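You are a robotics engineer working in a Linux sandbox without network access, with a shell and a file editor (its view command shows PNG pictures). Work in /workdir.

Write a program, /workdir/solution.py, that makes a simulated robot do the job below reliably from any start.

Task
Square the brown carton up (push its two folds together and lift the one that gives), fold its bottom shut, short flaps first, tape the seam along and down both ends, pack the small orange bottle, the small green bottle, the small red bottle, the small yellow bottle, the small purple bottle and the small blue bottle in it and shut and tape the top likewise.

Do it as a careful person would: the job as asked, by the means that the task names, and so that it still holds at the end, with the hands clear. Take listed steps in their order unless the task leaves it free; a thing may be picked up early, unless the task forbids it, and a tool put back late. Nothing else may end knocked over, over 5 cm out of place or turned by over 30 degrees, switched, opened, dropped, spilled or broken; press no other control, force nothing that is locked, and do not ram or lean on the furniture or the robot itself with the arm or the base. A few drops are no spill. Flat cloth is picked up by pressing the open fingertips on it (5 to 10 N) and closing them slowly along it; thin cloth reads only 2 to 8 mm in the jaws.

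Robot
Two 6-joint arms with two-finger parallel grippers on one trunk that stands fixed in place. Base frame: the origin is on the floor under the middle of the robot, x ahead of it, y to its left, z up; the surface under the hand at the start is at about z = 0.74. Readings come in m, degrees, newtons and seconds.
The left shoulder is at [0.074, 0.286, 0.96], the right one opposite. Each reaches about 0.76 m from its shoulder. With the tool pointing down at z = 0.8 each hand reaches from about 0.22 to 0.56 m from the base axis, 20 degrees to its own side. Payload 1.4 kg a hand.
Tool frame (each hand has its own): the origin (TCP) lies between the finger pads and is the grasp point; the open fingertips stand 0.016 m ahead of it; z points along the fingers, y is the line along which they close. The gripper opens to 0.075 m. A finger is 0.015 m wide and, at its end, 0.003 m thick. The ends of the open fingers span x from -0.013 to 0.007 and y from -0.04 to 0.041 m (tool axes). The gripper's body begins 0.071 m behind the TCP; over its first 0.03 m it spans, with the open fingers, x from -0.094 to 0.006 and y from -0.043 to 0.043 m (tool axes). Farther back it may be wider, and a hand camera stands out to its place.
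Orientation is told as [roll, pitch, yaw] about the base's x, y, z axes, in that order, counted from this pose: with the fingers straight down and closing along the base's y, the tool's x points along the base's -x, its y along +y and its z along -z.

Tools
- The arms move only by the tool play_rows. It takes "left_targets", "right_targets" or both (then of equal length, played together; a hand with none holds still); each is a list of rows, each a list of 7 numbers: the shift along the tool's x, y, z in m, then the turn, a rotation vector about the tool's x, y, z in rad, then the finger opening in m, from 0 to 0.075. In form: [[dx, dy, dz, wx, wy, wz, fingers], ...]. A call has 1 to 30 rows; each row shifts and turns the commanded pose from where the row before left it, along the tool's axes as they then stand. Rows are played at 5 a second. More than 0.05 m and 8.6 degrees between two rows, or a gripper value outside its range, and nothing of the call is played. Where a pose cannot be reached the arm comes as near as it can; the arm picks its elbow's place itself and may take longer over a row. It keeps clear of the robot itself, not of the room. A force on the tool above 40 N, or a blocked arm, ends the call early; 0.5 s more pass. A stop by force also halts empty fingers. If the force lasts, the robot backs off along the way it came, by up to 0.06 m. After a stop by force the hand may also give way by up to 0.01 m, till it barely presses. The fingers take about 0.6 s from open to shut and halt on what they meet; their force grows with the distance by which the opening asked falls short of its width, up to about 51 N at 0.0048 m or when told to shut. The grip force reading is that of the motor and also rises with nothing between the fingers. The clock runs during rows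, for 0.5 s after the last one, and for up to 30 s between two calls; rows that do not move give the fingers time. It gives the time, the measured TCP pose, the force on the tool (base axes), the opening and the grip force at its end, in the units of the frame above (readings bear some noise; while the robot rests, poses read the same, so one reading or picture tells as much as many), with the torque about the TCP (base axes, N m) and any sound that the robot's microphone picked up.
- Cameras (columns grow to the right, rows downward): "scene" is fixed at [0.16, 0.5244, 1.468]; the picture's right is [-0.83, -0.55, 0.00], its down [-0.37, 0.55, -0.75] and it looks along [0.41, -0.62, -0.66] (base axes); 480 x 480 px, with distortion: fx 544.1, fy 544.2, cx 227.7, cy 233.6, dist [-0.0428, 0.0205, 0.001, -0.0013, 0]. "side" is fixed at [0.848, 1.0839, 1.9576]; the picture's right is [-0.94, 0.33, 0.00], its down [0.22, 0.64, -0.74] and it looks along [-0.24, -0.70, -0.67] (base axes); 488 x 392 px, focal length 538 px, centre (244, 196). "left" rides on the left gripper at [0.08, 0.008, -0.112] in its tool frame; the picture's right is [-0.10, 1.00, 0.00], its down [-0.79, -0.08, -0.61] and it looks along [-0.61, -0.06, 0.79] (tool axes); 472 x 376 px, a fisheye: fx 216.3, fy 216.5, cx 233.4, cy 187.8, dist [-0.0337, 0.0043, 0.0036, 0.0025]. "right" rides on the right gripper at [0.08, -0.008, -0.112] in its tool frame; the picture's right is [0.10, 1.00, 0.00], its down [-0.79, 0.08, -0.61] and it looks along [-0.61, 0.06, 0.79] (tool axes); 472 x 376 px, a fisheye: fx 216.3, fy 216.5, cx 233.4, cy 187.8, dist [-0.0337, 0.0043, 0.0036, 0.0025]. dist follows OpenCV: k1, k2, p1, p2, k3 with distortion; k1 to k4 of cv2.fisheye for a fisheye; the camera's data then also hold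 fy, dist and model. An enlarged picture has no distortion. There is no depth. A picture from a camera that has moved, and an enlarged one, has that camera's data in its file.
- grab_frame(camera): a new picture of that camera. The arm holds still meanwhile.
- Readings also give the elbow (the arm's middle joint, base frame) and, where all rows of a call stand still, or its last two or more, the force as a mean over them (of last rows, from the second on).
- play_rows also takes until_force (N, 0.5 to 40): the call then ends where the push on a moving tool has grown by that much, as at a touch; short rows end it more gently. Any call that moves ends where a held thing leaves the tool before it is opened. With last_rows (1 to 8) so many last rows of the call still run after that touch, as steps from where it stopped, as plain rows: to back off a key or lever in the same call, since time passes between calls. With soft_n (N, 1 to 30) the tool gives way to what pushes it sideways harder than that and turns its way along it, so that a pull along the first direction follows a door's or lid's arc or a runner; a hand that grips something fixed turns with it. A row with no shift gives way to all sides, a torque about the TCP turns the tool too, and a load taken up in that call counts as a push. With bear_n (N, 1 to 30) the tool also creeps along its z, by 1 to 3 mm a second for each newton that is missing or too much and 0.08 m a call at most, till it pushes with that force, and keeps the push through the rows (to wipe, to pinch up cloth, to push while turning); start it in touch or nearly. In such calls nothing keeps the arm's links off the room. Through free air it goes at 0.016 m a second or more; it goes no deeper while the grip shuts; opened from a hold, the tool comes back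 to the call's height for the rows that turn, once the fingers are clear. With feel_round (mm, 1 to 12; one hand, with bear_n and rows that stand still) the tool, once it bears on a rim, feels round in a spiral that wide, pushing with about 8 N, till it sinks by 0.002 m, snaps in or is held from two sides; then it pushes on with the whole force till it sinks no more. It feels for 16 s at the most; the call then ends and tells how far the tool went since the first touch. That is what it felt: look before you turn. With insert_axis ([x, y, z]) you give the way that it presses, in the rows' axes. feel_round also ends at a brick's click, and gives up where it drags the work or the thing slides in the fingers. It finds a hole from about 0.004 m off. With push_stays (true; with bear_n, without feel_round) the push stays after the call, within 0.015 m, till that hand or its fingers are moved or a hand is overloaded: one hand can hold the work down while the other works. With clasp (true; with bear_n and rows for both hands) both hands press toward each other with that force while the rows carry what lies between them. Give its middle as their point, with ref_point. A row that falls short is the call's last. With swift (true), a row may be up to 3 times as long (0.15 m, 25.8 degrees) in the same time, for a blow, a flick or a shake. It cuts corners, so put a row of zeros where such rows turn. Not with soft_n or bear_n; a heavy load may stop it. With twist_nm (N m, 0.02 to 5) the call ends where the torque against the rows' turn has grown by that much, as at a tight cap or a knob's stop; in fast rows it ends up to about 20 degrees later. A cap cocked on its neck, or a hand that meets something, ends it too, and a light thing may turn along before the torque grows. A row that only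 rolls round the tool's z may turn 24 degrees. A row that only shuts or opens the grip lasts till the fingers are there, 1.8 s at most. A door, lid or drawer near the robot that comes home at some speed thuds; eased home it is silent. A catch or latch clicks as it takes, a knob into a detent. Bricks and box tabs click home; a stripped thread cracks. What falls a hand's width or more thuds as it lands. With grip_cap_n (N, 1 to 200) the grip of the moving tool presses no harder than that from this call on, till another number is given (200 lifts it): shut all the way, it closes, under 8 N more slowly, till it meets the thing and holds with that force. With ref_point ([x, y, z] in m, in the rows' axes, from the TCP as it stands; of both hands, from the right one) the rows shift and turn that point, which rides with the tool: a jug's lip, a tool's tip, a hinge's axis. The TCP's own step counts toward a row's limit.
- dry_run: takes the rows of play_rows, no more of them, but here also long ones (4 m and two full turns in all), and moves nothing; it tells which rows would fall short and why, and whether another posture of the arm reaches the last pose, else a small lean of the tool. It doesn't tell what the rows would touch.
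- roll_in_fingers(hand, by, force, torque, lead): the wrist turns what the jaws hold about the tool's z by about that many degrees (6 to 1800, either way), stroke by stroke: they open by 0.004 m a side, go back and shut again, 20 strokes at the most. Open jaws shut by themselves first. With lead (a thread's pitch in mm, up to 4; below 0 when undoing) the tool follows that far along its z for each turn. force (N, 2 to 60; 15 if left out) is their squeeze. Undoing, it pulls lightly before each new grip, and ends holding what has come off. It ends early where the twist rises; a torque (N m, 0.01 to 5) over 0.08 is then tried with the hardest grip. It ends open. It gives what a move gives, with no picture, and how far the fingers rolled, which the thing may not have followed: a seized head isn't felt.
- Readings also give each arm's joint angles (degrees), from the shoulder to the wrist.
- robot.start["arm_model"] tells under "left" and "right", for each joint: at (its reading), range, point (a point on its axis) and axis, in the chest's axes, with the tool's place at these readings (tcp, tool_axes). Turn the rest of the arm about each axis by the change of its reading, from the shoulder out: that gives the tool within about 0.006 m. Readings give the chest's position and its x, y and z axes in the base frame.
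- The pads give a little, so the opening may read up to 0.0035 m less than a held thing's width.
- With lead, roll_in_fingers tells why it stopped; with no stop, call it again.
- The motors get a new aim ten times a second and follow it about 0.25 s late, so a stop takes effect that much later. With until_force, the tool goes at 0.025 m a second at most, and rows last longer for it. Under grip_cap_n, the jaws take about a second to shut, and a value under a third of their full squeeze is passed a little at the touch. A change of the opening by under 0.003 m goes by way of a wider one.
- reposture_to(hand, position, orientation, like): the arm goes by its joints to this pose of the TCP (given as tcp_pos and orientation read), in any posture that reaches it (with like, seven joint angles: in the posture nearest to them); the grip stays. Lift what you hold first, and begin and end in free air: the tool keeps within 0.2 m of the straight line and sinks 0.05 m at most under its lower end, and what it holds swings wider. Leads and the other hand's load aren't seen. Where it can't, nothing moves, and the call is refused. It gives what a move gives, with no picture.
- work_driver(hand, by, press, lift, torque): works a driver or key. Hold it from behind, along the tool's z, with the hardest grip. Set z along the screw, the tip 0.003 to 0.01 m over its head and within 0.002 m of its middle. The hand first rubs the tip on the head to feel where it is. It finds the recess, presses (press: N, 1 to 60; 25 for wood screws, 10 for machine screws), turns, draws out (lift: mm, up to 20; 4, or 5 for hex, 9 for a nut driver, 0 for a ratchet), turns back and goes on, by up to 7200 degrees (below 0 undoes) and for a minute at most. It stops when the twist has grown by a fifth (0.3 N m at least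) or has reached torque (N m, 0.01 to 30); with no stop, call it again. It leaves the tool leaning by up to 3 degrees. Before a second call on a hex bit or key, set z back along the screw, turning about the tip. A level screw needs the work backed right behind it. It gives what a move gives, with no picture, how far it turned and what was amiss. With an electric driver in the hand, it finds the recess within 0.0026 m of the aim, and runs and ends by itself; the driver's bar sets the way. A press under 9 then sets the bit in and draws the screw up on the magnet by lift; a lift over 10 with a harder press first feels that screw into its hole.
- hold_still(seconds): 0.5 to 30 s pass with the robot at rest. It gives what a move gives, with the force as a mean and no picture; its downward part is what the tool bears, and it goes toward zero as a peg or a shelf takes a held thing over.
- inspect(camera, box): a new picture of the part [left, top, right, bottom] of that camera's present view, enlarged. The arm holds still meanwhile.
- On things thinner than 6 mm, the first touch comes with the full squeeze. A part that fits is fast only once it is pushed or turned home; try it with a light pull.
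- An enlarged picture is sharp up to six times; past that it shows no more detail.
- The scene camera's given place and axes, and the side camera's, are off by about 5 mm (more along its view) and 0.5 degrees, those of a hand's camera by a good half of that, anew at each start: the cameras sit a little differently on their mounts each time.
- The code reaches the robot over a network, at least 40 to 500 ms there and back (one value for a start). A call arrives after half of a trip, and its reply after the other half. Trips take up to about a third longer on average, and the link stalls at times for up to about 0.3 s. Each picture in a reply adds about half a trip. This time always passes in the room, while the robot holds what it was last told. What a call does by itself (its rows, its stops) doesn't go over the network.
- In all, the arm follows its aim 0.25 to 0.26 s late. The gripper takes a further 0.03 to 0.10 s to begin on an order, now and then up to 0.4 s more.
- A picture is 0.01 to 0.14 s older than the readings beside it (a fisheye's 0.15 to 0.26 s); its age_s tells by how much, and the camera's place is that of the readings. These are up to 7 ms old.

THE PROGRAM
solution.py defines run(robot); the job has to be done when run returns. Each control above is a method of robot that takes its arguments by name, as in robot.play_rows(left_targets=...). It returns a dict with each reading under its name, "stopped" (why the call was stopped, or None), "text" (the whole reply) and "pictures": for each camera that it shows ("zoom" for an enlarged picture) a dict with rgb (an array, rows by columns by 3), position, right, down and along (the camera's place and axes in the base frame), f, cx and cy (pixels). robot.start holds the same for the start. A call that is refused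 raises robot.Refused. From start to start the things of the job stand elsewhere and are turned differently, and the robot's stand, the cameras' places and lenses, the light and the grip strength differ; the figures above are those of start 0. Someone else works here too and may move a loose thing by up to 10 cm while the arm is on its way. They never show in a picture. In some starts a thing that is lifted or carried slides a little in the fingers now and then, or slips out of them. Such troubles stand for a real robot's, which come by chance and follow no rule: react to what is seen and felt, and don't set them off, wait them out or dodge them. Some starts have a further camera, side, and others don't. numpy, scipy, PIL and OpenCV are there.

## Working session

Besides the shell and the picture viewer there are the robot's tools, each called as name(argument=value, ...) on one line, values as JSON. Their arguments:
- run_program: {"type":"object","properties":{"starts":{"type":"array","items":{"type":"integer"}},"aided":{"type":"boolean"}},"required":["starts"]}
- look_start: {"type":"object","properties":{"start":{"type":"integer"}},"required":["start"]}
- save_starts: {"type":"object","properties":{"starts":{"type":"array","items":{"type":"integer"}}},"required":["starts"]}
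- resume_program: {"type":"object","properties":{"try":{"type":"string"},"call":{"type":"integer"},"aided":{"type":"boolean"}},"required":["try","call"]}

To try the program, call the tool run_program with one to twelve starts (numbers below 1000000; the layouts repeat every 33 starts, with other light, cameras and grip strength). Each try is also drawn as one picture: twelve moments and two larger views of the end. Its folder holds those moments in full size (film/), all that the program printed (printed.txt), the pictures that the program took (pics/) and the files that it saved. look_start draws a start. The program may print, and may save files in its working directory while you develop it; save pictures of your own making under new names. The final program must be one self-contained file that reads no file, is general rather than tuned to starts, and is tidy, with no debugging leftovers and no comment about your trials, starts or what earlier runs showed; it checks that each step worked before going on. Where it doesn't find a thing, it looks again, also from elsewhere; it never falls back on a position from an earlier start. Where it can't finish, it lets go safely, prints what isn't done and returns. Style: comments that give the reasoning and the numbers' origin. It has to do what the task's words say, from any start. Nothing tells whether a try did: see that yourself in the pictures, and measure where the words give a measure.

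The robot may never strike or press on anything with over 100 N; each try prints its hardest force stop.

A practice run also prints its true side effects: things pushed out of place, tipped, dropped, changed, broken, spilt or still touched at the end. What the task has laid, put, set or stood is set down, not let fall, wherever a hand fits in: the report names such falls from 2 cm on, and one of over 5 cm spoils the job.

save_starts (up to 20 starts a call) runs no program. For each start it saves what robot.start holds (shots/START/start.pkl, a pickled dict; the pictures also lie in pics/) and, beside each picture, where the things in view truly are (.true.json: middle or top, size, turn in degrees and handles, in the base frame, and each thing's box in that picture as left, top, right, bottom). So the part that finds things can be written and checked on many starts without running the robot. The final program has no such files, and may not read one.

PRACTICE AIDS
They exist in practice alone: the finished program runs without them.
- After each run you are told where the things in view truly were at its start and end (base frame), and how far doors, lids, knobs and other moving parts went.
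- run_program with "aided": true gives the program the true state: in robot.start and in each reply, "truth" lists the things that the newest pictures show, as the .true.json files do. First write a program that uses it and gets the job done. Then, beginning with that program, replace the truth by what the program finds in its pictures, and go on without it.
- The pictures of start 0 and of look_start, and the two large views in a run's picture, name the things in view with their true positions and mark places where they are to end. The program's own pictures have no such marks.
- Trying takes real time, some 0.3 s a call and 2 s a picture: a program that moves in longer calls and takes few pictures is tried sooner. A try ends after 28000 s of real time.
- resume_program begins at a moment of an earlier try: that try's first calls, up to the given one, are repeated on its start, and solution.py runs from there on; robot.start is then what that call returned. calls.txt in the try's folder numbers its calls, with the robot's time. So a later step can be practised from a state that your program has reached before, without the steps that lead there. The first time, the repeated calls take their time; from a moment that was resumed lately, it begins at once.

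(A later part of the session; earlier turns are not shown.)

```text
truly, at the start (base frame, m): brown carton middle [0.412, 0.066, 0.742], turned -88.0 degrees; small orange bottle middle [0.579, -0.192, 0.793], turned -51.0 degrees; brown carton inside top [0.355, 0.064, 0.798], turned -88.0 degrees; small green bottle middle [0.497, -0.247, 0.793], turned -20.0 degrees; small red bottle middle [0.389, -0.208, 0.793], turned -51.0 degrees; small yellow bottle middle [0.411, -0.328, 0.793], turned 84.0 degrees; small purple bottle middle [0.468, -0.171, 0.793], turned -22.0 degrees; small blue bottle middle [0.293, -0.358, 0.793], turned -86.0 degrees; brown carton back bottom flap middle [0.324, -0.047, 0.749], turned to 0.0 degrees (shut 90.0, open 0.0); brown carton front bottom flap middle [0.321, 0.063, 0.742], turned to 0.0 degrees (shut 90.0, open 0.0); brown carton left bottom flap middle [0.324, 0.088, 0.748], turned to 0.0 degrees (shut 90.0, open 0.0); brown carton back wall middle [0.415, -0.044, 0.749], turned to 178.0 degrees (shut 90.0, open 0.0); brown carton left wall middle [0.411, 0.091, 0.748], turned to 2.0 degrees (shut 90.0, open 0.0); brown carton right wall middle [0.415, -0.07, 0.744], turned to 2.0 degrees (shut 90.0, open 0.0); brown carton back top flap middle [0.506, -0.042, 0.749], turned to 0.0 degrees (shut 90.0, open 0.0); brown carton left top flap middle [0.498, 0.093, 0.748], turned to 0.0 degrees (shut 90.0, open 0.0)
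truly, at the end (base frame, m): brown carton middle [0.393, 0.086, 0.858], turned -154.0 degrees; small orange bottle middle [0.474, -0.417, 0.793], turned -49.0 degrees; brown carton inside top [0.418, 0.035, 0.915], turned -154.0 degrees; small green bottle middle [0.551, -0.38, 0.793], turned -36.0 degrees; small red bottle middle [0.321, -0.258, 0.793], turned -57.0 degrees; small yellow bottle middle [0.411, -0.328, 0.793], turned 84.0 degrees; small purple bottle middle [0.487, -0.346, 0.793], turned -60.0 degrees; small blue bottle middle [0.293, -0.358, 0.793], turned -86.0 degrees; folded blue t-shirt middle [0.345, 0.565, 0.771], turned -179.0 degrees; folded white t-shirt middle [0.351, 0.56, 0.75], turned 179.0 degrees; brown carton back bottom flap middle [0.446, -0.014, 0.949], turned to 0.9 degrees (shut 90.0, open 0.0); brown carton right bottom flap middle [0.369, 0.012, 0.929], turned to 64.8 degrees (shut 90.0, open 0.0); brown carton right wall middle [0.346, 0.0, 0.858], turned to 91.7 degrees (shut 90.0, open 0.0); brown carton back wall middle [0.446, -0.014, 0.858], turned to 88.3 degrees (shut 90.0, open 0.0); blue tape gun middle [0.424, 0.298, 0.769], turned 22.0 degrees; brown carton right top flap middle [0.346, 0.0, 0.772], turned to 0.1 degrees (shut 90.0, open 0.0)
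truly, parts that move: brown carton back bottom flap turns from 90 (shut) to 0 (open) degrees: 0 at the start, -0.2 to 11 on the way, 0.9 at the end; brown carton front bottom flap turns from 90 (shut) to 0 (open) degrees: 0 at the start, -2.5 to 0.4 on the way, -1.3 at the end; brown carton left bottom flap turns from 90 (shut) to 0 (open) degrees: 0 at the start, 0 to 104.4 on the way, 61.1 at the end; brown carton back wall turns from 90 (shut) to 0 (open) degrees: 178 at the start, 45 to 178 on the way, 88.3 at the end; brown carton left wall turns from 90 (shut) to 0 (open) degrees: 2 at the start, 2 to 135 on the way, 91.7 at the end; brown carton right wall turns from 90 (shut) to 0 (open) degrees: 2 at the start, 2 to 135 on the way, 91.7 at the end; brown carton back top flap turns from 90 (shut) to 0 (open) degrees: 0 at the start, -2.1 to 1.8 on the way, -0.4 at the end; brown carton left top flap turns from 90 (shut) to 0 (open) degrees: 0 at the start, 0 to 0 on the way, 0 at the end
Trouble: the fingertip has slid off its place on the flap.
Trouble: the fingertip has slid off its place on the flap.
Trouble: the fingertip has slid off its place on the flap.
Trouble: the arm was blocked (hand on something outside).
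Trouble: the fingertip has slid off its place on the flap.
Trouble: the fingertip has slid off its place on the flap.
Trouble: the arm was blocked (hand on something outside).
Not done: shut and tape the bottom; turn the carton over; pack the bottles; shut and tape the top.

start 2121: the program ran to its end; ended at 2013 s after 1214 calls; force stops 0; side effects: none; picture: runs/076_start2121/film.png
truly, at the start (base frame, m): brown carton middle [0.476, 0.033, 0.742], turned -53.0 degrees; small orange bottle middle [0.356, -0.273, 0.793], turned -139.0 degrees; brown carton inside top [0.431, -0.001, 0.798], turned -53.0 degrees; small green bottle middle [0.598, -0.404, 0.793], turned -34.0 degrees; small red bottle middle [0.486, -0.217, 0.793], turned -124.0 degrees; small yellow bottle middle [0.502, -0.371, 0.793], turned 31.0 degrees; small purple bottle middle [0.632, -0.187, 0.793], turned -146.0 degrees; small blue bottle middle [0.574, -0.261, 0.793], turned 24.0 degrees; brown carton left bottom flap middle [0.392, 0.0, 0.748], turned to 0.0 degrees (shut 90.0, open 0.0); brown carton front bottom flap middle [0.404, -0.022, 0.742], turned to 0.0 degrees (shut 90.0, open 0.0); brown carton left wall middle [0.461, 0.053, 0.748], turned to 2.0 degrees (shut 90.0, open 0.0); brown carton back bottom flap middle [0.471, -0.109, 0.749], turned to 0.0 degrees (shut 90.0, open 0.0); brown carton back wall middle [0.543, -0.054, 0.749], turned to 178.0 degrees (shut 90.0, open 0.0); brown carton left top flap middle [0.53, 0.106, 0.748], turned to 0.0 degrees (shut 90.0, open 0.0); brown carton front top flap middle [0.548, 0.088, 0.742], turned to 0.0 degrees (shut 90.0, open 0.0); blue tape gun middle [0.509, 0.222, 0.769], turned 4.0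 degrees
truly, at the end (base frame, m): brown carton middle [0.393, 0.086, 0.804], turned 21.0 degrees; small orange bottle middle [0.448, 0.083, 0.801], turned -35.0 degrees; brown carton inside top [0.413, 0.033, 0.748], turned 21.0 degrees; small green bottle middle [0.47, 0.046, 0.801], turned 68.0 degrees; small red bottle middle [0.361, 0.044, 0.801], turned -15.0 degrees; small yellow bottle middle [0.38, -0.004, 0.801], turned 44.0 degrees; small purple bottle middle [0.402, 0.063, 0.797], turned -47.0 degrees; small blue bottle middle [0.431, 0.015, 0.797], turned 133.0 degrees; folded blue t-shirt middle [0.445, 0.515, 0.771], turned -179.0 degrees; folded white t-shirt middle [0.451, 0.51, 0.75], turned 179.0 degrees; brown carton left top flap middle [0.365, 0.016, 0.863], turned to 89.8 degrees (shut 90.0, open 0.0); brown carton back top flap middle [0.429, 0.009, 0.867], turned to 90.1 degrees (shut 90.0, open 0.0); brown carton left wall middle [0.34, 0.005, 0.804], turned to 86.7 degrees (shut 90.0, open 0.0); brown carton back wall middle [0.439, -0.018, 0.804], turned to 93.3 degrees (shut 90.0, open 0.0)
truly, parts that move: brown carton left bottom flap turns from 90 (shut) to 0 (open) degrees: 0 at the start, 0 to 104.2 on the way, 89.6 at the end; brown carton front bottom flap turns from 90 (shut) to 0 (open) degrees: 0 at the start, -16.7 to 90.4 on the way, 90 at the end; brown carton left wall turns from 90 (shut) to 0 (open) degrees: 2 at the start, 2 to 135 on the way, 86.7 at the end; brown carton back bottom flap turns from 90 (shut) to 0 (open) degrees: 0 at the start, -15.3 to 90.4 on the way, 90 at the end; brown carton back wall turns from 90 (shut) to 0 (open) degrees: 178 at the start, 45 to 178 on the way, 93.3 at the end; brown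 carton left top flap turns from 90 (shut) to 0 (open) degrees: 0 at the start, 0 to 98.1 on the way, 89.8 at the end; brown carton front top flap turns from 90 (shut) to 0 (open) degrees: 0 at the start, -2.8 to 90.4 on the way, 90.2 at the end; brown carton back top flap turns from 90 (shut) to 0 (open) degrees: 0 at the start, -2.1 to 90.4 on the way, 90.1 at the end
Trouble: the fingertip has slid off its place on the flap.
Trouble: the fingertip has slid off its place on the flap.
Trouble: the fingertip has slid off its place on the flap.
Done: the carton is packed, shut and taped.

start 2122: the program ran to its end; ended at 1359 s after 773 calls; force stops 0; side effects: none; picture: runs/076_start2122/film.png
truly, at the start (base frame, m): brown carton middle [0.536, 0.027, 0.742], turned -130.0 degrees; small orange bottle middle [0.378, -0.214, 0.793], turned 158.0 degrees; brown carton inside top [0.492, 0.063, 0.798], turned -130.0 degrees; small green bottle middle [0.381, -0.367, 0.793], turned 158.0 degrees; small red bottle middle [0.292, -0.386, 0.793], turned 53.0 degrees; small yellow bottle middle [0.564, -0.264, 0.793], turned 179.0 degrees; small purple bottle middle [0.453, -0.334, 0.793], turned -114.0 degrees; small blue bottle middle [0.578, -0.334, 0.793], turned -149.0 degrees; brown carton back bottom flap middle [0.396, 0.0, 0.749], turned to 0.0 degrees (shut 90.0, open 0.0); brown carton right bottom flap middle [0.383, -0.022, 0.744], turned to -0.0 degrees (shut 90.0, open 0.0); brown carton right wall middle [0.45, -0.078, 0.744], turned to 2.0 degrees (shut 90.0, open 0.0); brown carton back wall middle [0.466, -0.058, 0.749], turned to 178.0 degrees (shut 90.0, open 0.0); brown carton front bottom flap middle [0.466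, 0.084, 0.742], turned to 0.0 degrees (shut 90.0, open 0.0); brown carton left bottom flap middle [0.485, 0.101, 0.748], turned to 0.0 degrees (shut 90.0, open 0.0); brown carton left wall middle [0.552, 0.046, 0.748], turned to 2.0 degrees (shut 90.0, open 0.0); brown carton back top flap middle [0.536, -0.116, 0.749], turned to 0.0 degrees (shut 90.0, open 0.0)
truly, at the end (base frame, m): brown carton middle [0.369, 0.107, 0.858], turned -161.0 degrees; small orange bottle middle [0.451, -0.401, 0.793], turned 130.0 degrees; brown carton inside top [0.388, 0.054, 0.915], turned -161.0 degrees; small green bottle middle [0.363, -0.418, 0.793], turned 148.0 degrees; small red bottle middle [0.292, -0.386, 0.793], turned 53.0 degrees; small yellow bottle middle [0.507, -0.464, 0.793], turned -161.0 degrees; small purple bottle middle [0.532, -0.393, 0.793], turned -74.0 degrees; small blue bottle middle [0.578, -0.334, 0.793], turned -149.0 degrees; folded blue t-shirt middle [0.395, 0.515, 0.771], turned -179.0 degrees; folded white t-shirt middle [0.401, 0.51, 0.75], turned 179.0 degrees; brown carton back bottom flap middle [0.4, -0.003, 0.949], turned to -1.4 degrees (shut 90.0, open 0.0); brown carton back wall middle [0.4, -0.002, 0.858], turned to 93.7 degrees (shut 90.0, open 0.0); brown carton right bottom flap middle [0.332, 0.032, 0.929], turned to 64.4 degrees (shut 90.0, open 0.0); brown carton right wall middle [0.308, 0.025, 0.858], turned to 86.3 degrees (shut 90.0, open 0.0); brown carton back top flap middle [0.4, -0.002, 0.768], turned to 0.8 degrees (shut 90.0, open 0.0)
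truly, parts that move: brown carton back bottom flap turns from 90 (shut) to 0 (open) degrees: 0 at the start, -10.7 to 12.4 on the way, -1.4 at the end; brown carton right bottom flap turns from 90 (shut) to 0 (open) degrees: -0 at the start, -0 to 108.5 on the way, 64.4 at the end; brown carton right wall turns from 90 (shut) to 0 (open) degrees: 2 at the start, 2 to 135 on the way, 86.3 at the end; brown carton back wall turns from 90 (shut) to 0 (open) degrees: 178 at the start, 45 to 178 on the way, 93.7 at the end; brown carton front bottom flap turns from 90 (shut) to 0 (open) degrees: 0 at the start, -4 to 0.6 on the way, 0.6 at the end; brown carton left bottom flap turns from 90 (shut) to 0 (open) degrees: 0 at the start, 0 to 101.4 on the way, 59.8 at the end; brown carton left wall turns from 90 (shut) to 0 (open) degrees: 2 at the start, 2 to 135 on the way, 86.3 at the end; brown carton back top flap turns from 90 (shut) to 0 (open) degrees: 0 at the start, -3.6 to 2.4 on the way, 0.8 at the end
Trouble: the fingertip has slid off its place on the flap.
Trouble: the fingertip has slid off its place on the flap.
Trouble: the fingertip has slid off its place on the flap.
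Trouble: the fingertip has slid off its place on the flap.
Trouble: the fingertip has slid off its place on the flap.
Trouble: the fingertip has slid off its place on the flap.
Trouble: the fingertip has slid off its place on the flap.
Not done: shut and tape the bottom; turn the carton over; pack the bottles; shut and tape the top.

start 2123: the program ran to its end; ended at 1229 s after 737 calls; force stops 0; side effects: none; picture: runs/076_start2123/film.png
truly, at the start (base frame, m): brown carton middle [0.43, 0.057, 0.742], turned -48.0 degrees; small orange bottle middle [0.409, -0.177, 0.793], turned -55.0 degrees; brown carton inside top [0.388, 0.019, 0.798], turned -48.0 degrees; small green bottle middle [0.284, -0.131, 0.793], turned -144.0 degrees; small red bottle middle [0.306, -0.325, 0.793], turned 132.0 degrees; small yellow bottle middle [0.433, -0.266, 0.793], turned 119.0 degrees; small purple bottle middle [0.615, -0.151, 0.793], turned -45.0 degrees; small blue bottle middle [0.545, -0.23, 0.793], turned -18.0 degrees; brown carton left bottom flap middle [0.349, 0.017, 0.748], turned to 0.0 degrees (shut 90.0, open 0.0); brown carton front bottom flap middle [0.363, -0.004, 0.742], turned to 0.0 degrees (shut 90.0, open 0.0); brown carton left wall middle [0.413, 0.075, 0.748], turned to 2.0 degrees (shut 90.0, open 0.0); brown carton back bottom flap middle [0.436, -0.086, 0.749], turned to 0.0 degrees (shut 90.0, open 0.0); brown carton left top flap middle [0.478, 0.134, 0.748], turned to 0.0 degrees (shut 90.0, open 0.0); brown carton back wall middle [0.504, -0.025, 0.749], turned to 178.0 degrees (shut 90.0, open 0.0); brown carton front top flap middle [0.498, 0.118, 0.742], turned to 0.0 degrees (shut 90.0, open 0.0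); brown carton back top flap middle [0.571, 0.036, 0.749], turned to 0.0 degrees (shut 90.0, open 0.0)
truly, at the end (base frame, m): brown carton middle [0.407, 0.084, 0.858], turned -154.0 degrees; small orange bottle middle [0.495, -0.292, 0.793], turned -118.0 degrees; brown carton inside top [0.432, 0.033, 0.915], turned -154.0 degrees; small green bottle middle [0.379, -0.327, 0.793], turned 174.0 degrees; small red bottle middle [0.306, -0.325, 0.793], turned 132.0 degrees; small yellow bottle middle [0.437, -0.365, 0.793], turned 105.0 degrees; small purple bottle middle [0.562, -0.307, 0.793], turned -61.0 degrees; small blue bottle middle [0.545, -0.23, 0.793], turned -18.0 degrees; folded blue t-shirt middle [0.395, 0.615, 0.771], turned -179.0 degrees; folded white t-shirt middle [0.401, 0.61, 0.75], turned 179.0 degrees; brown carton back bottom flap middle [0.458, -0.018, 0.949], turned to -0.6 degrees (shut 90.0, open 0.0); brown carton right bottom flap middle [0.382, 0.009, 0.929], turned to 65.8 degrees (shut 90.0, open 0.0); brown carton right wall middle [0.359, -0.003, 0.858], turned to 90.2 degrees (shut 90.0, open 0.0); brown carton back wall middle [0.458, -0.018, 0.858], turned to 89.8 degrees (shut 90.0, open 0.0); blue tape gun middle [0.461, 0.327, 0.769], turned 10.0 degrees; brown carton right top flap middle [0.359, -0.002, 0.772], turned to 0.9 degrees (shut 90.0, open 0.0)
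truly, parts that move: brown carton left bottom flap turns from 90 (shut) to 0 (open) degrees: 0 at the start, 0 to 101.3 on the way, 59.5 at the end; brown carton front bottom flap turns from 90 (shut) to 0 (open) degrees: 0 at the start, -19.8 to 1.5 on the way, -7.3 at the end; brown carton left wall turns from 90 (shut) to 0 (open) degrees: 2 at the start, 2 to 135 on the way, 90.2 at the end; brown carton back bottom flap turns from 90 (shut) to 0 (open) degrees: 0 at the start, -13.9 to 8.6 on the way, -0.6 at the end; brown carton left top flap turns from 90 (shut) to 0 (open) degrees: 0 at the start, 0 to 0 on the way, 0 at the end; brown carton back wall turns from 90 (shut) to 0 (open) degrees: 178 at the start, 45 to 178 on the way, 89.8 at the end; brown carton front top flap turns from 90 (shut) to 0 (open) degrees: 0 at the start, -0.2 to 7.4 on the way, 1.5 at the end; brown carton back top flap turns from 90 (shut) to 0 (open) degrees: 0 at the start, -2.3 to 1.2 on the way, -0.9 at the end
Trouble: the fingertip has slid off its place on the flap.
Trouble: the fingertip has slid off its place on the flap.
Trouble: the fingertip has slid off its place on the flap.
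Trouble: the fingertip has slid off its place on the flap.
Trouble: the arm was blocked (hand on something outside).
Trouble: the fingertip has slid off its place on the flap.
Trouble: the arm was blocked (hand on something outside).
Not done: shut and tape the bottom; turn the carton over; pack the bottles; shut and tape the top.
```

```bash
cd /workdir; diff src_067/base.py src/base.py; diff src_067/see.py src/see.py | cut -c1-170 | head -60; grep -n "SHORT_CREASE" src/*.py | head -2 | cut -c1-200; grep -n -B2 "^SHORT_CREASE" src/*.py; ls runs/076_start2120 runs/076_start2120/pics | head -20; head -3 runs/076_start2120/calls.txt | cut -c1-300; sed -n 170,275p runs/076_start2120/calls.txt | cut -c1-60 | awk '{printf "%s | ", $0}'
```

```text
200c200
< # The table, the plate that the arms stand on, the mast between them, and the side on which the table stands against a wall.
---
> # The table, the plate that the arms stand on, and the mast between them.
202c202
<          (pose(vec(0, 0, 1.3)), vec(0.06, 0.06, 0.5)), (pose(vec(0.5, -0.7, 1)), vec(1, 0.2, 1))]
---
>          (pose(vec(0, 0, 1.3)), vec(0.06, 0.06, 0.5))]
260,263d259
< # The rim of the flat carton's bottom end, seen from the middle of the wall that it lies on. Its layers gape by 2 degrees.
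< FLAT = pose(vec(WIDE, -HIGH / 2, 0.0055), rot(X, 90))
< 
< 
269c265,267
<         self.edge, self.gun, self.gun_home = None, None, None
---
>         # The table's near edge (x), and how far to the right (y) it is sure to go on before it ends at a wall.
>         self.edge, self.wall = None, -0.5
>         self.site, self.gun, self.gun_home = None, None, None
277a276,279
>     def changed(self, change):
>         """The carton's rim and angles after a change. While it lies on a short wall, it is the long walls that turn."""
>         return nudged(self.rim, change) @ pose(NONE, rot(Z, -change[6] * (abs(self.rim[2, 0]) > 0.5))), self.angles + change[6:15]
> 
279,280c281,282
<         a = self.angles + change[6:]
<         return placed(nudged(self.rim, change), panels(a[0], a[1:5], a[5:]))
---
>         rim, a = self.changed(change)
>         return placed(rim, panels(a[0], a[1:5], a[5:]))
284a287
>         things.append((pose(vec(0.5, self.wall - 0.2, 1)), vec(1, 0.2, 1)))
355c358
<     def look(self, *names, shift=1.5, turn=6.0, angles=(4, 4, 4, 4, 4), lift=0.0, held=False):
---
>     def look(self, *names, shift=1.5, turn=6.0, angles=(4, 4, 4, 4, 4)):
357,358c360
<         if not lift:
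<             self.seat()
---
>         self.seat()
361c363
<         prior = np.diag(np.r_[shift, shift, lift, 5 * lift, 5 * lift, turn, angles, np.zeros(22)] ** 2 + 1e-6)
---
>         prior = np.diag(np.r_[shift, shift, 0, 0, 0, turn, angles, np.zeros(22)] ** 2 + 1e-6)
368c370
<         for name, first, poor in [(None, 0, 0.6), (None, 3, 0.75)] + [(name, 0, 0.6) for name in names if not held]:
---
>         for name, first, poor in [(None, 0, 0.6), (None, 3, 0.75)] + [(name, 0, 0.6) for name in names]:
376,379d377
<         # The hand that holds the carton tells its place better than a poor fit does.
<         if held and share < 0.55:
<             report(self, views, share)  # DBG
<             return {}
383c381
<         self.rim, self.angles, self.maybe = nudged(self.rim, x), self.angles + x[6:15], []
---
>         (self.rim, self.angles), self.maybe = self.changed(x), []
src/job2.py:103:        moment = (SHORT_CREASE if self.flap < RIGHT else LONG_CREASE) * np.clip(0.3 + (angle - self.rest) / (20 + self.rest / 2), 0, 1)
src/see.py:6:SHORT_CREASE, LONG_CREASE = 0.19, 0.27
src/see.py-4-LONG, WIDE, HIGH, FLAP, CARD = 0.08, 0.055, 0.125, 0.055, 0.0035
src/see.py-5-# The moments (N m) at which a flap's crease yields, from the push that folds it. Let go, a flap springs back by nearly half.
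src/see.py:6:SHORT_CREASE, LONG_CREASE = 0.19, 0.27
runs/076_start2120:
calls.txt
film
film.png
pics
printed.txt
solution.py

runs/076_start2120/pics:
000_left.json
000_left.png
000_right.json
000_right.png
000_scene.json
000_scene.png
000_side.json
000_side.png
001_scene.json
001_scene.png
002_left.json
1 0.1 s grab_frame
2 0.5 s grab_frame
3 1.5 s reposture_to
170 323.7 s grab_frame | 171 330.2 s play_rows | 172 335.4 s play_rows | 173 335.6 s grab_frame | 174 335.9 s grab_frame | 175 336.3 s grab_frame | 176 336.6 s grab_frame | 177 343.1 s play_rows | 178 343.3 s grab_frame | 179 343.6 s grab_frame | 180 345.5 s play_rows | 181 347.4 s play_rows | 182 348.7 s play_rows | 183 349.2 s dry_run | 184 355.3 s play_rows | 185 355.4 s grab_frame | 186 355.7 s grab_frame | 187 356.1 s dry_run | 188 357.8 s play_rows | 189 359.1 s play_rows | 190 360.8 s play_rows | 191 360.9 s grab_frame | 192 362.8 s play_rows | 193 363.0 s grab_frame | 194 364.9 s play_rows | 195 365.0 s grab_frame | 196 366.5 s play_rows | 197 368.2 s play_rows | 198 368.4 s grab_frame | 199 370.0 s play_rows | 200 370.9 s play_rows | 201 371.8 s play_rows | 202 373.1 s play_rows | 203 373.3 s dry_run | 204 374.9 s play_rows | 205 375.1 s grab_frame | 206 375.5 s dry_run | 207 377.2 s play_rows | 208 377.3 s grab_frame | 209 377.7 s dry_run | 210 379.4 s play_rows | 211 379.6 s grab_frame | 212 380.0 s dry_run | 213 381.6 s play_rows | 214 381.8 s grab_frame | 215 382.2 s dry_run | 216 384.1 s play_rows | 217 384.2 s grab_frame | 218 384.6 s dry_run | 219 386.1 s play_rows | 220 386.3 s dry_run | 221 388.2 s play_rows | 222 390.0 s play_rows | 223 397.0 s play_rows | 224 397.6 s dry_run | 225 403.9 s play_rows | 226 404.1 s grab_frame | 227 410.1 s play_rows | 228 413.7 s play_rows | 229 413.8 s grab_frame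 | 230 414.1 s grab_frame | 231 414.4 s grab_frame | 232 414.8 s grab_frame | 233 420.8 s play_rows | 234 420.9 s grab_frame | 235 422.3 s play_rows | 236 426.0 s play_rows | 237 426.1 s grab_frame | 238 426.4 s grab_frame | 239 426.8 s grab_frame | 240 427.1 s grab_frame | 241 433.4 s play_rows | 242 433.6 s grab_frame | 243 433.9 s grab_frame | 244 436.0 s play_rows | 245 437.3 s play_rows | 246 438.9 s play_rows | 247 439.1 s grab_frame | 248 445.9 s play_rows | 249 446.1 s grab_frame | 250 447.9 s play_rows | 251 448.8 s play_rows | 252 449.7 s play_rows | 253 450.6 s play_rows | 254 451.9 s play_rows | 255 452.1 s dry_run | 256 453.7 s play_rows | 257 453.9 s grab_frame | 258 454.3 s dry_run | 259 456.0 s play_rows | 260 456.2 s grab_frame | 261 456.5 s dry_run | 262 458.8 s play_rows | 263 459.0 s grab_frame | 264 460.1 s dry_run | 265 466.8 s play_rows | 266 470.8 s play_rows | 267 471.0 s grab_frame | 268 472.9 s play_rows | 269 473.7 s play_rows | 270 474.6 s play_rows | 271 475.9 s play_rows | 272 476.1 s dry_run | 273 477.8 s play_rows | 274 477.9 s grab_frame | 275 478.3 s dry_run | 
```

```bash
cd /workdir; for f in $(grep -l "^sunk" runs/06[0-7]_start*/out.txt | tail -3); do echo $f; grep -A14 "^sunk" $f | grep -v "look#" | cut -c1-230 | head -22; done 2>/dev/null | head -60; sed -n '/^def straddle/,/^def roll_tape/p' src/job2.py
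```

```text
runs/066_start2078/out.txt
sunk 1 #269 | l e(2 5 -6; 1 -0 0) F(1.1 -0.6 6.2) w74.9 | C [0.389, 0.068, 0.858] y-152 t90 bB-11 W92 lB97 rB96
ready 3 #274 | l e(1 4 -6; 1 0 0) F(0.4 0.7 6.6) w75.0 | r e(1 -0 -0; 0 -0 -0) F(1.5 0.3 0.1) w0.0 | C [0.389, 0.068, 0.858] y-152 t90 bB-11 W92 lB98 rB97
fold 14 24 [17. 40.] #279 | l e(3 -5 -4; -1 -0 -1) F(-1.2 1.4 5.5) w75.0 | r e(-8 5 -8; -1 1 1) F(3.5 -0.6 1.7) w0.0 | C [0.389, 0.067, 0.858] y-152 t90 bB27 W91 lB96 rB94
fold 51 59 [16. 35.] #282 | l e(3 -3 -6; -1 -0 -0) F(1.4 -0.1 6.3) w75.0 | r e(-2 -2 -14; -2 1 -0) F(1.5 -1.1 4.7) w0.0 | C [0.389, 0.067, 0.858] y-152 t90 bB58 W91 lB98 rB96
fold 87 88 [17. 33.] #287 | l e(-2 0 3; -0 -0 -0) F(0.4 -0.4 -0.8) w75.0 | r e(-3 -2 -0; -1 0 -0) F(0.3 0.3 5.2) w0.0 | C [0.384, 0.072, 0.858] y-151 t90 bB86 W90 lB89 rB89
right down #288 | l e(-1 0 3; -0 -0 -0) F(0.7 -0.7 0.6) w75.0 | r e(-3 -3 -4; -1 1 0) F(-0.3 -0.4 8.9) w0.0 | C [0.385, 0.072, 0.858] y-150 t90 bB90 W90 lB90 rB90
ready 4 #291 | l e(-2 0 -1; 0 0 -0) F(-0.9 1.1 -0.6) w0.0 | r e(-3 -3 -4; -1 1 0) F(-0.3 -0.9 11.2) w0.0 | C [0.385, 0.072, 0.858] y-150 t90 bB90 W90 lB90 rB90
fold 26 23 [44. 39.] #295 | l e(-2 -1 -3; -0 1 -1) F(-3.4 4.9 4.7) w0.0 | r e(-3 -3 -4; -1 0 1) F(2.5 -1.9 11.8) w0.0 | C [0.385, 0.071, 0.858] y-150 t90 bB90 W90 fB25 lB90 rB90
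--
sunk -0 #696 | l e(2 4 -7; 2 -0 0) F(-0.7 0.3 8.7) w74.6 | C [0.394, 0.078, 0.804] y28 t90 W90 fB90 lT98 rT99
ready 3 #702 | l e(2 4 -7; 1 -0 0) F(-0.8 0.4 9.6) w74.6 | r e(0 -0 0; 0 0 -0) F(1.9 -0.8 -1.1) w0.0 | C [0.395, 0.078, 0.804] y28 t90 W90 fB90 lT98 rT99
   refind None 0.71 0.71
fold 24 14 [16. 40.] #707 | l e(1 2 -7; 1 -0 -0) F(-2.5 3.5 7.8) w74.6 | r e(-1 -4 -5; -0 0 0) F(2.7 -5.2 5.3) w0.0 | C [0.395, 0.078, 0.804] y28 t90 bT18 W90 fB90 lT98 rT99
fold 42 46 [14. 37.] #710 | l e(2 3 -7; 1 -0 0) F(-2.8 3.8 9.6) w74.6 | r e(-0 -4 -8; -1 0 -0) F(1.8 -3.0 5.8) w0.0 | C [0.395, 0.078, 0.804] y28 t90 bT48 W90 fB90 lT98 rT99
fold 74 82 [15. 36.] #715 | l e(2 -0 -0; 0 -0 -1) F(0.2 0.5 -1.6) w74.6 | r e(1 -3 -5; -1 0 -0) F(-0.5 -0.6 5.6) w0.0 | C [0.395, 0.078, 0.804] y28 t90 bB90 bT81 W90 lT89 rT89
fold 93 92 [16. 38.] #717 | l e(2 -0 0; 0 -0 -1) F(-0.1 -0.5 -0.7) w74.6 | r e(-1 -2 -2; -1 1 0) F(-2.0 -1.6 5.4) w0.0 | C [0.395, 0.078, 0.804] y28 t90 bB90 bT90 W90 lT90 rT90
right down #718 | l e(2 -0 1; 0 -1 -1) F(0.2 0.5 -0.1) w74.6 | r e(-1 -3 -4; -1 1 1) F(0.2 -0.9 9.2) w0.0 | C [0.395, 0.078, 0.804] y28 t90 bB90 bT90 W90 lT90 rT90
ready 4 #721 | l e(-1 1 -2; 0 0 -0) F(-1.6 1.5 -0.4) w0.0 | r e(-1 -3 -4; -1 1 1) F(-0.7 -0.1 11.1) w0.0 | C [0.395, 0.078, 0.804] y28 t90 bB90 bT90 W90 lT90 rT90
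runs/066_start3003/out.txt
sunk 2 #335 | l e(0 5 -7; 1 0 0) F(-0.3 -1.7 7.2) w74.4 | C [0.383, 0.079, 0.858] y-152 t90 bB-10 W91 lB97 rB97
ready 3 #340 | l e(0 5 -7; 1 0 0) F(0.0 -0.9 7.0) w74.4 | r e(1 0 0; 0 -0 0) F(2.1 -0.4 0.5) w0.0 | C [0.383, 0.079, 0.858] y-152 t90 bB-10 W91 fB-2 lB98 rB97
fold 15 26 [18. 38.] #344 | l e(2 -3 -5; -0 -0 -1) F(-1.2 3.5 5.6) w74.4 | r e(-8 3 -9; -1 1 1) F(1.5 -0.9 1.5) w0.0 | C [0.383, 0.079, 0.858] y-153 t90 bB30 W91 lB96 rB95
fold 51 56 [16. 34.] #347 | l e(2 -1 -5; -0 0 -0) F(0.5 1.0 4.9) w74.7 | r e(-2 -2 -11; -2 1 -0) F(1.0 0.2 4.6) w0.0 | C [0.383, 0.079, 0.858] y-153 t90 bB57 W91 lB96 rB95
fold 84 88 [19. 32.] #351 | l e(-2 1 1; 0 1 -0) F(-0.7 -0.2 -0.8) w74.4 | r e(-3 -3 -1; -1 1 -1) F(-1.3 -0.7 5.1) w0.0 | C [0.38, 0.082, 0.858] y-152 t90 bB87 W90 lB89 rB89
right down #352 | l e(-2 1 2; 0 1 -0) F(-0.1 0.4 -0.8) w74.4 | r e(-2 -4 -4; -1 1 -0) F(-1.4 -0.4 9.3) w0.0 | C [0.38, 0.082, 0.858] y-152 t90 bB90 W90 lB90 rB90
ready 4 #355 | l e(-1 -0 -2; 0 -0 -0) F(-1.2 0.3 -0.8) w0.0 | r e(-2 -4 -4; -1 1 -0) F(-1.0 0.1 9.7) w0.0 | C [0.38, 0.082, 0.858] y-152 t90 bB90 W90 lB90 rB90
fold 25 22 [41. 39.] #358 | l e(-0 2 -2; 0 1 0) F(-2.8 4.7 3.9) w0.0 | r e(-3 -3 -4; -1 1 0) F(1.1 -3.7 11.6) w0.0 | C [0.38, 0.082, 0.858] y-152 t90 bB90 W90 fB25 lB90 rB90
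--
sunk 0 #793 | l e(1 3 -7; 1 0 0) F(-0.1 -0.1 5.6) w74.7 | C [0.389, 0.066, 0.804] y23 t90 bT-12 W90 fB90 fT-12 lT98 rT97
ready 3 #799 | l e(0 3 -7; 0 0 0) F(0.4 -0.5 6.5) w75.1 | r e(0 1 -0; 0 0 -0) F(1.3 -0.2 -0.5) w0.0 | C [0.389, 0.066, 0.804] y23 t90 bT-12 W90 fB90 fT-12 lT98 rT98
fold 14 14 [17. 39.] #803 | l e(2 -4 -5; -1 -0 -1) F(-0.8 2.4 4.7) w74.7 | r e(-5 -0 -6; -0 1 1) F(1.0 -5.9 1.3) w0.0 | C [0.389, 0.066, 0.804] y23 t90 bT16 W90 fB90 fT-12 lT96 rT97
fold 42 42 [17. 38.] #806 | l e(2 -4 -6; -1 -0 -1) F(0.5 1.0 6.2) w74.7 | r e(-1 -5 -6; -1 0 -0) F(1.7 -2.9 6.1) w0.0 | C [0.389, 0.066, 0.804] y23 t90 bT44 W90 fB90 fT-12 lT96 rT97
fold 51 54 [17. 37.] #809 | l e(2 -3 -6; -1 -0 -0) F(-0.1 0.2 5.3) w74.7 | r e(-1 -4 -4; -2 1 -1) F(0.4 -1.3 6.3) w0.0 | C [0.389, 0.066, 0.804] y23 t90 bT56 W90 fB90 fT-12 lT97 rT97
fold 82 87 [17. 37.] #813 | l e(-1 -0 0; -0 0 -0) F(-0.1 -0.1 -0.8) w74.7 | r e(-2 -3 -1; -1 0 0) F(-1.7 -0.2 4.6) w0.0 | C [0.389, 0.066, 0.804] y23 t90 bB90 bT85 W90 fT-12 lT89 rT89
right down #814 | l e(-0 -0 0; -0 0 -0) F(-0.7 -0.6 -0.4) w74.7 | r e(-2 -3 -5; -1 0 0) F(-0.3 1.6 9.4) w0.0 | C [0.389, 0.066, 0.804] y23 t90 bB90 bT90 W90 fT-12 lT90 rT90
ready 4 #817 | l e(-2 -0 -1; 0 0 -1) F(-0.9 0.7 -0.1) w0.0 | r e(-2 -3 -5; -1 0 0) F(-0.8 0.6 9.6) w0.0 | C [0.389, 0.066, 0.804] y23 t90 bB90 bT90 W90 fT-12 lT90 rT90
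runs/066_start3008/out.txt
sunk 2 #602 | l e(2 5 -2; 1 -1 1) F(0.3 0.0 6.0) w74.9 | C [0.386, 0.063, 0.858] y-150 t90 bB-8 W92 lB96 rB96
ready 3 #608 | l e(2 5 -3; 1 -0 1) F(-0.3 0.2 6.1) w74.9 | r e(-2 -0 -1; 0 1 -0) F(1.5 0.1 0.5) w0.0 | C [0.386, 0.063, 0.858] y-150 t90 bB-8 W92 lB97 rB97
fold 19 25 [15. 40.] #613 | l e(3 -1 -3; -0 -1 0) F(-0.2 2.8 4.5) w74.9 | r e(-5 5 -6; -1 0 1) F(2.1 -0.8 2.3) w0.0 | C [0.386, 0.062, 0.858] y-150 t90 bB30 W92 lB98 rB97
fold 51 59 [14. 36.] #616 | l e(3 -0 -3; -0 -0 0) F(0.3 1.8 6.3) w74.9 | r e(-0 -3 -10; -2 -1 0) F(2.5 -1.0 4.8) w0.0 | C [0.386, 0.062, 0.858] y-150 t90 bB60 W92 lB98 rB97
fold 87 84 [17. 35.] #621 | l e(-1 -1 3; -1 -0 -0) F(0.1 -0.2 -1.5) w74.9 | r e(-1 -2 1; -1 -0 0) F(-2.8 0.6 4.5) w0.0 | C [0.384, 0.066, 0.858] y-150 t90 bB85 W91 lB89 rB89
fold 93 90 [18. 35.] #623 | l e(-1 -1 4; -1 -0 -0) F(0.3 -0.4 -1.3) w74.9 | r e(-1 -4 2; -1 -0 -0) F(0.4 -1.1 9.0) w0.0 | C [0.384, 0.066, 0.858] y-150 t90 bB90 W91 lB90 rB90
right down #624 | l e(-1 -1 4; -1 -0 -0) F(0.2 0.0 -0.6) w74.9 | r e(-1 -4 1; -1 0 0) F(0.6 -0.8 12.1) w0.0 | C [0.384, 0.066, 0.858] y-150 t90 bB90 W91 lB90 rB90
ready 4 #627 | l e(0 0 -1; 0 0 0) F(-1.5 1.4 -1.2) w0.0 | r e(-1 -4 1; -1 0 0) F(-0.2 -2.1 14.0) w0.0 | C [0.384, 0.066, 0.858] y-150 t90 bB90 W91 lB90 rB90
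def straddle(S):
    """Brings the open right hand over the far end of the seam."""
    both = Fold(S, "right", RIGHT, -0.06, 0.036, lambda a: rot(Z, 238) @ rot(Y, -34) @ DOWN, -0.037)
    both.come()
    return both


def fold_long(A, S, right):
    """Folds the long flaps flat, and leaves one finger of the right hand standing on each."""
    right.bend(68, 90)
    A.move("right", push=-12 * Z)
    S.angles[[NEAR, FAR, RIGHT]] = 90
    state(A, "right down")  # DBG
    left = Fold(S, "left", LEFT, 0.044, 0.042, lambda a: rot(Y, a / 4) @ from_left(np.interp(a, (20, 90), (55, 29))) @ rot(Z, 25))
    left.come()
    left.bend(68, 90, 12, 0.8)
    S.angles[LEFT] = 90
    # The right hand lets its flap rise and takes it down again with open fingers, so that the second one lands on the left flap.
    A.move("right", push=-5 * Z)
    right.release()
    straddle(S).bend(68, 90, 8, 0.6)
    A.both(None, None, (-3 * Z, -13 * Z))
    A.move("left", shifted(A.goal["left"], 0.04 * Z), speed=0.04)
    state(A, "held")  # DBG
    # The right hand's camera looks along the top, so a flap that has sprung up would stand out against the room.
    cam, edge = S.view("right"), np.array([flap_point(LEFT, 55, along, 0.05, 0) for along in np.linspace(-0.07, 0.07, 29)])
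    check(MOCK or sample(cam["card"], project(cam, apply(S.rim, edge))[None]).mean() < 0.45, "the left flap does not stay down under the right hand")
    S.angles[1:5] = 90


def roll_tape(A, S, seat, offset):
```

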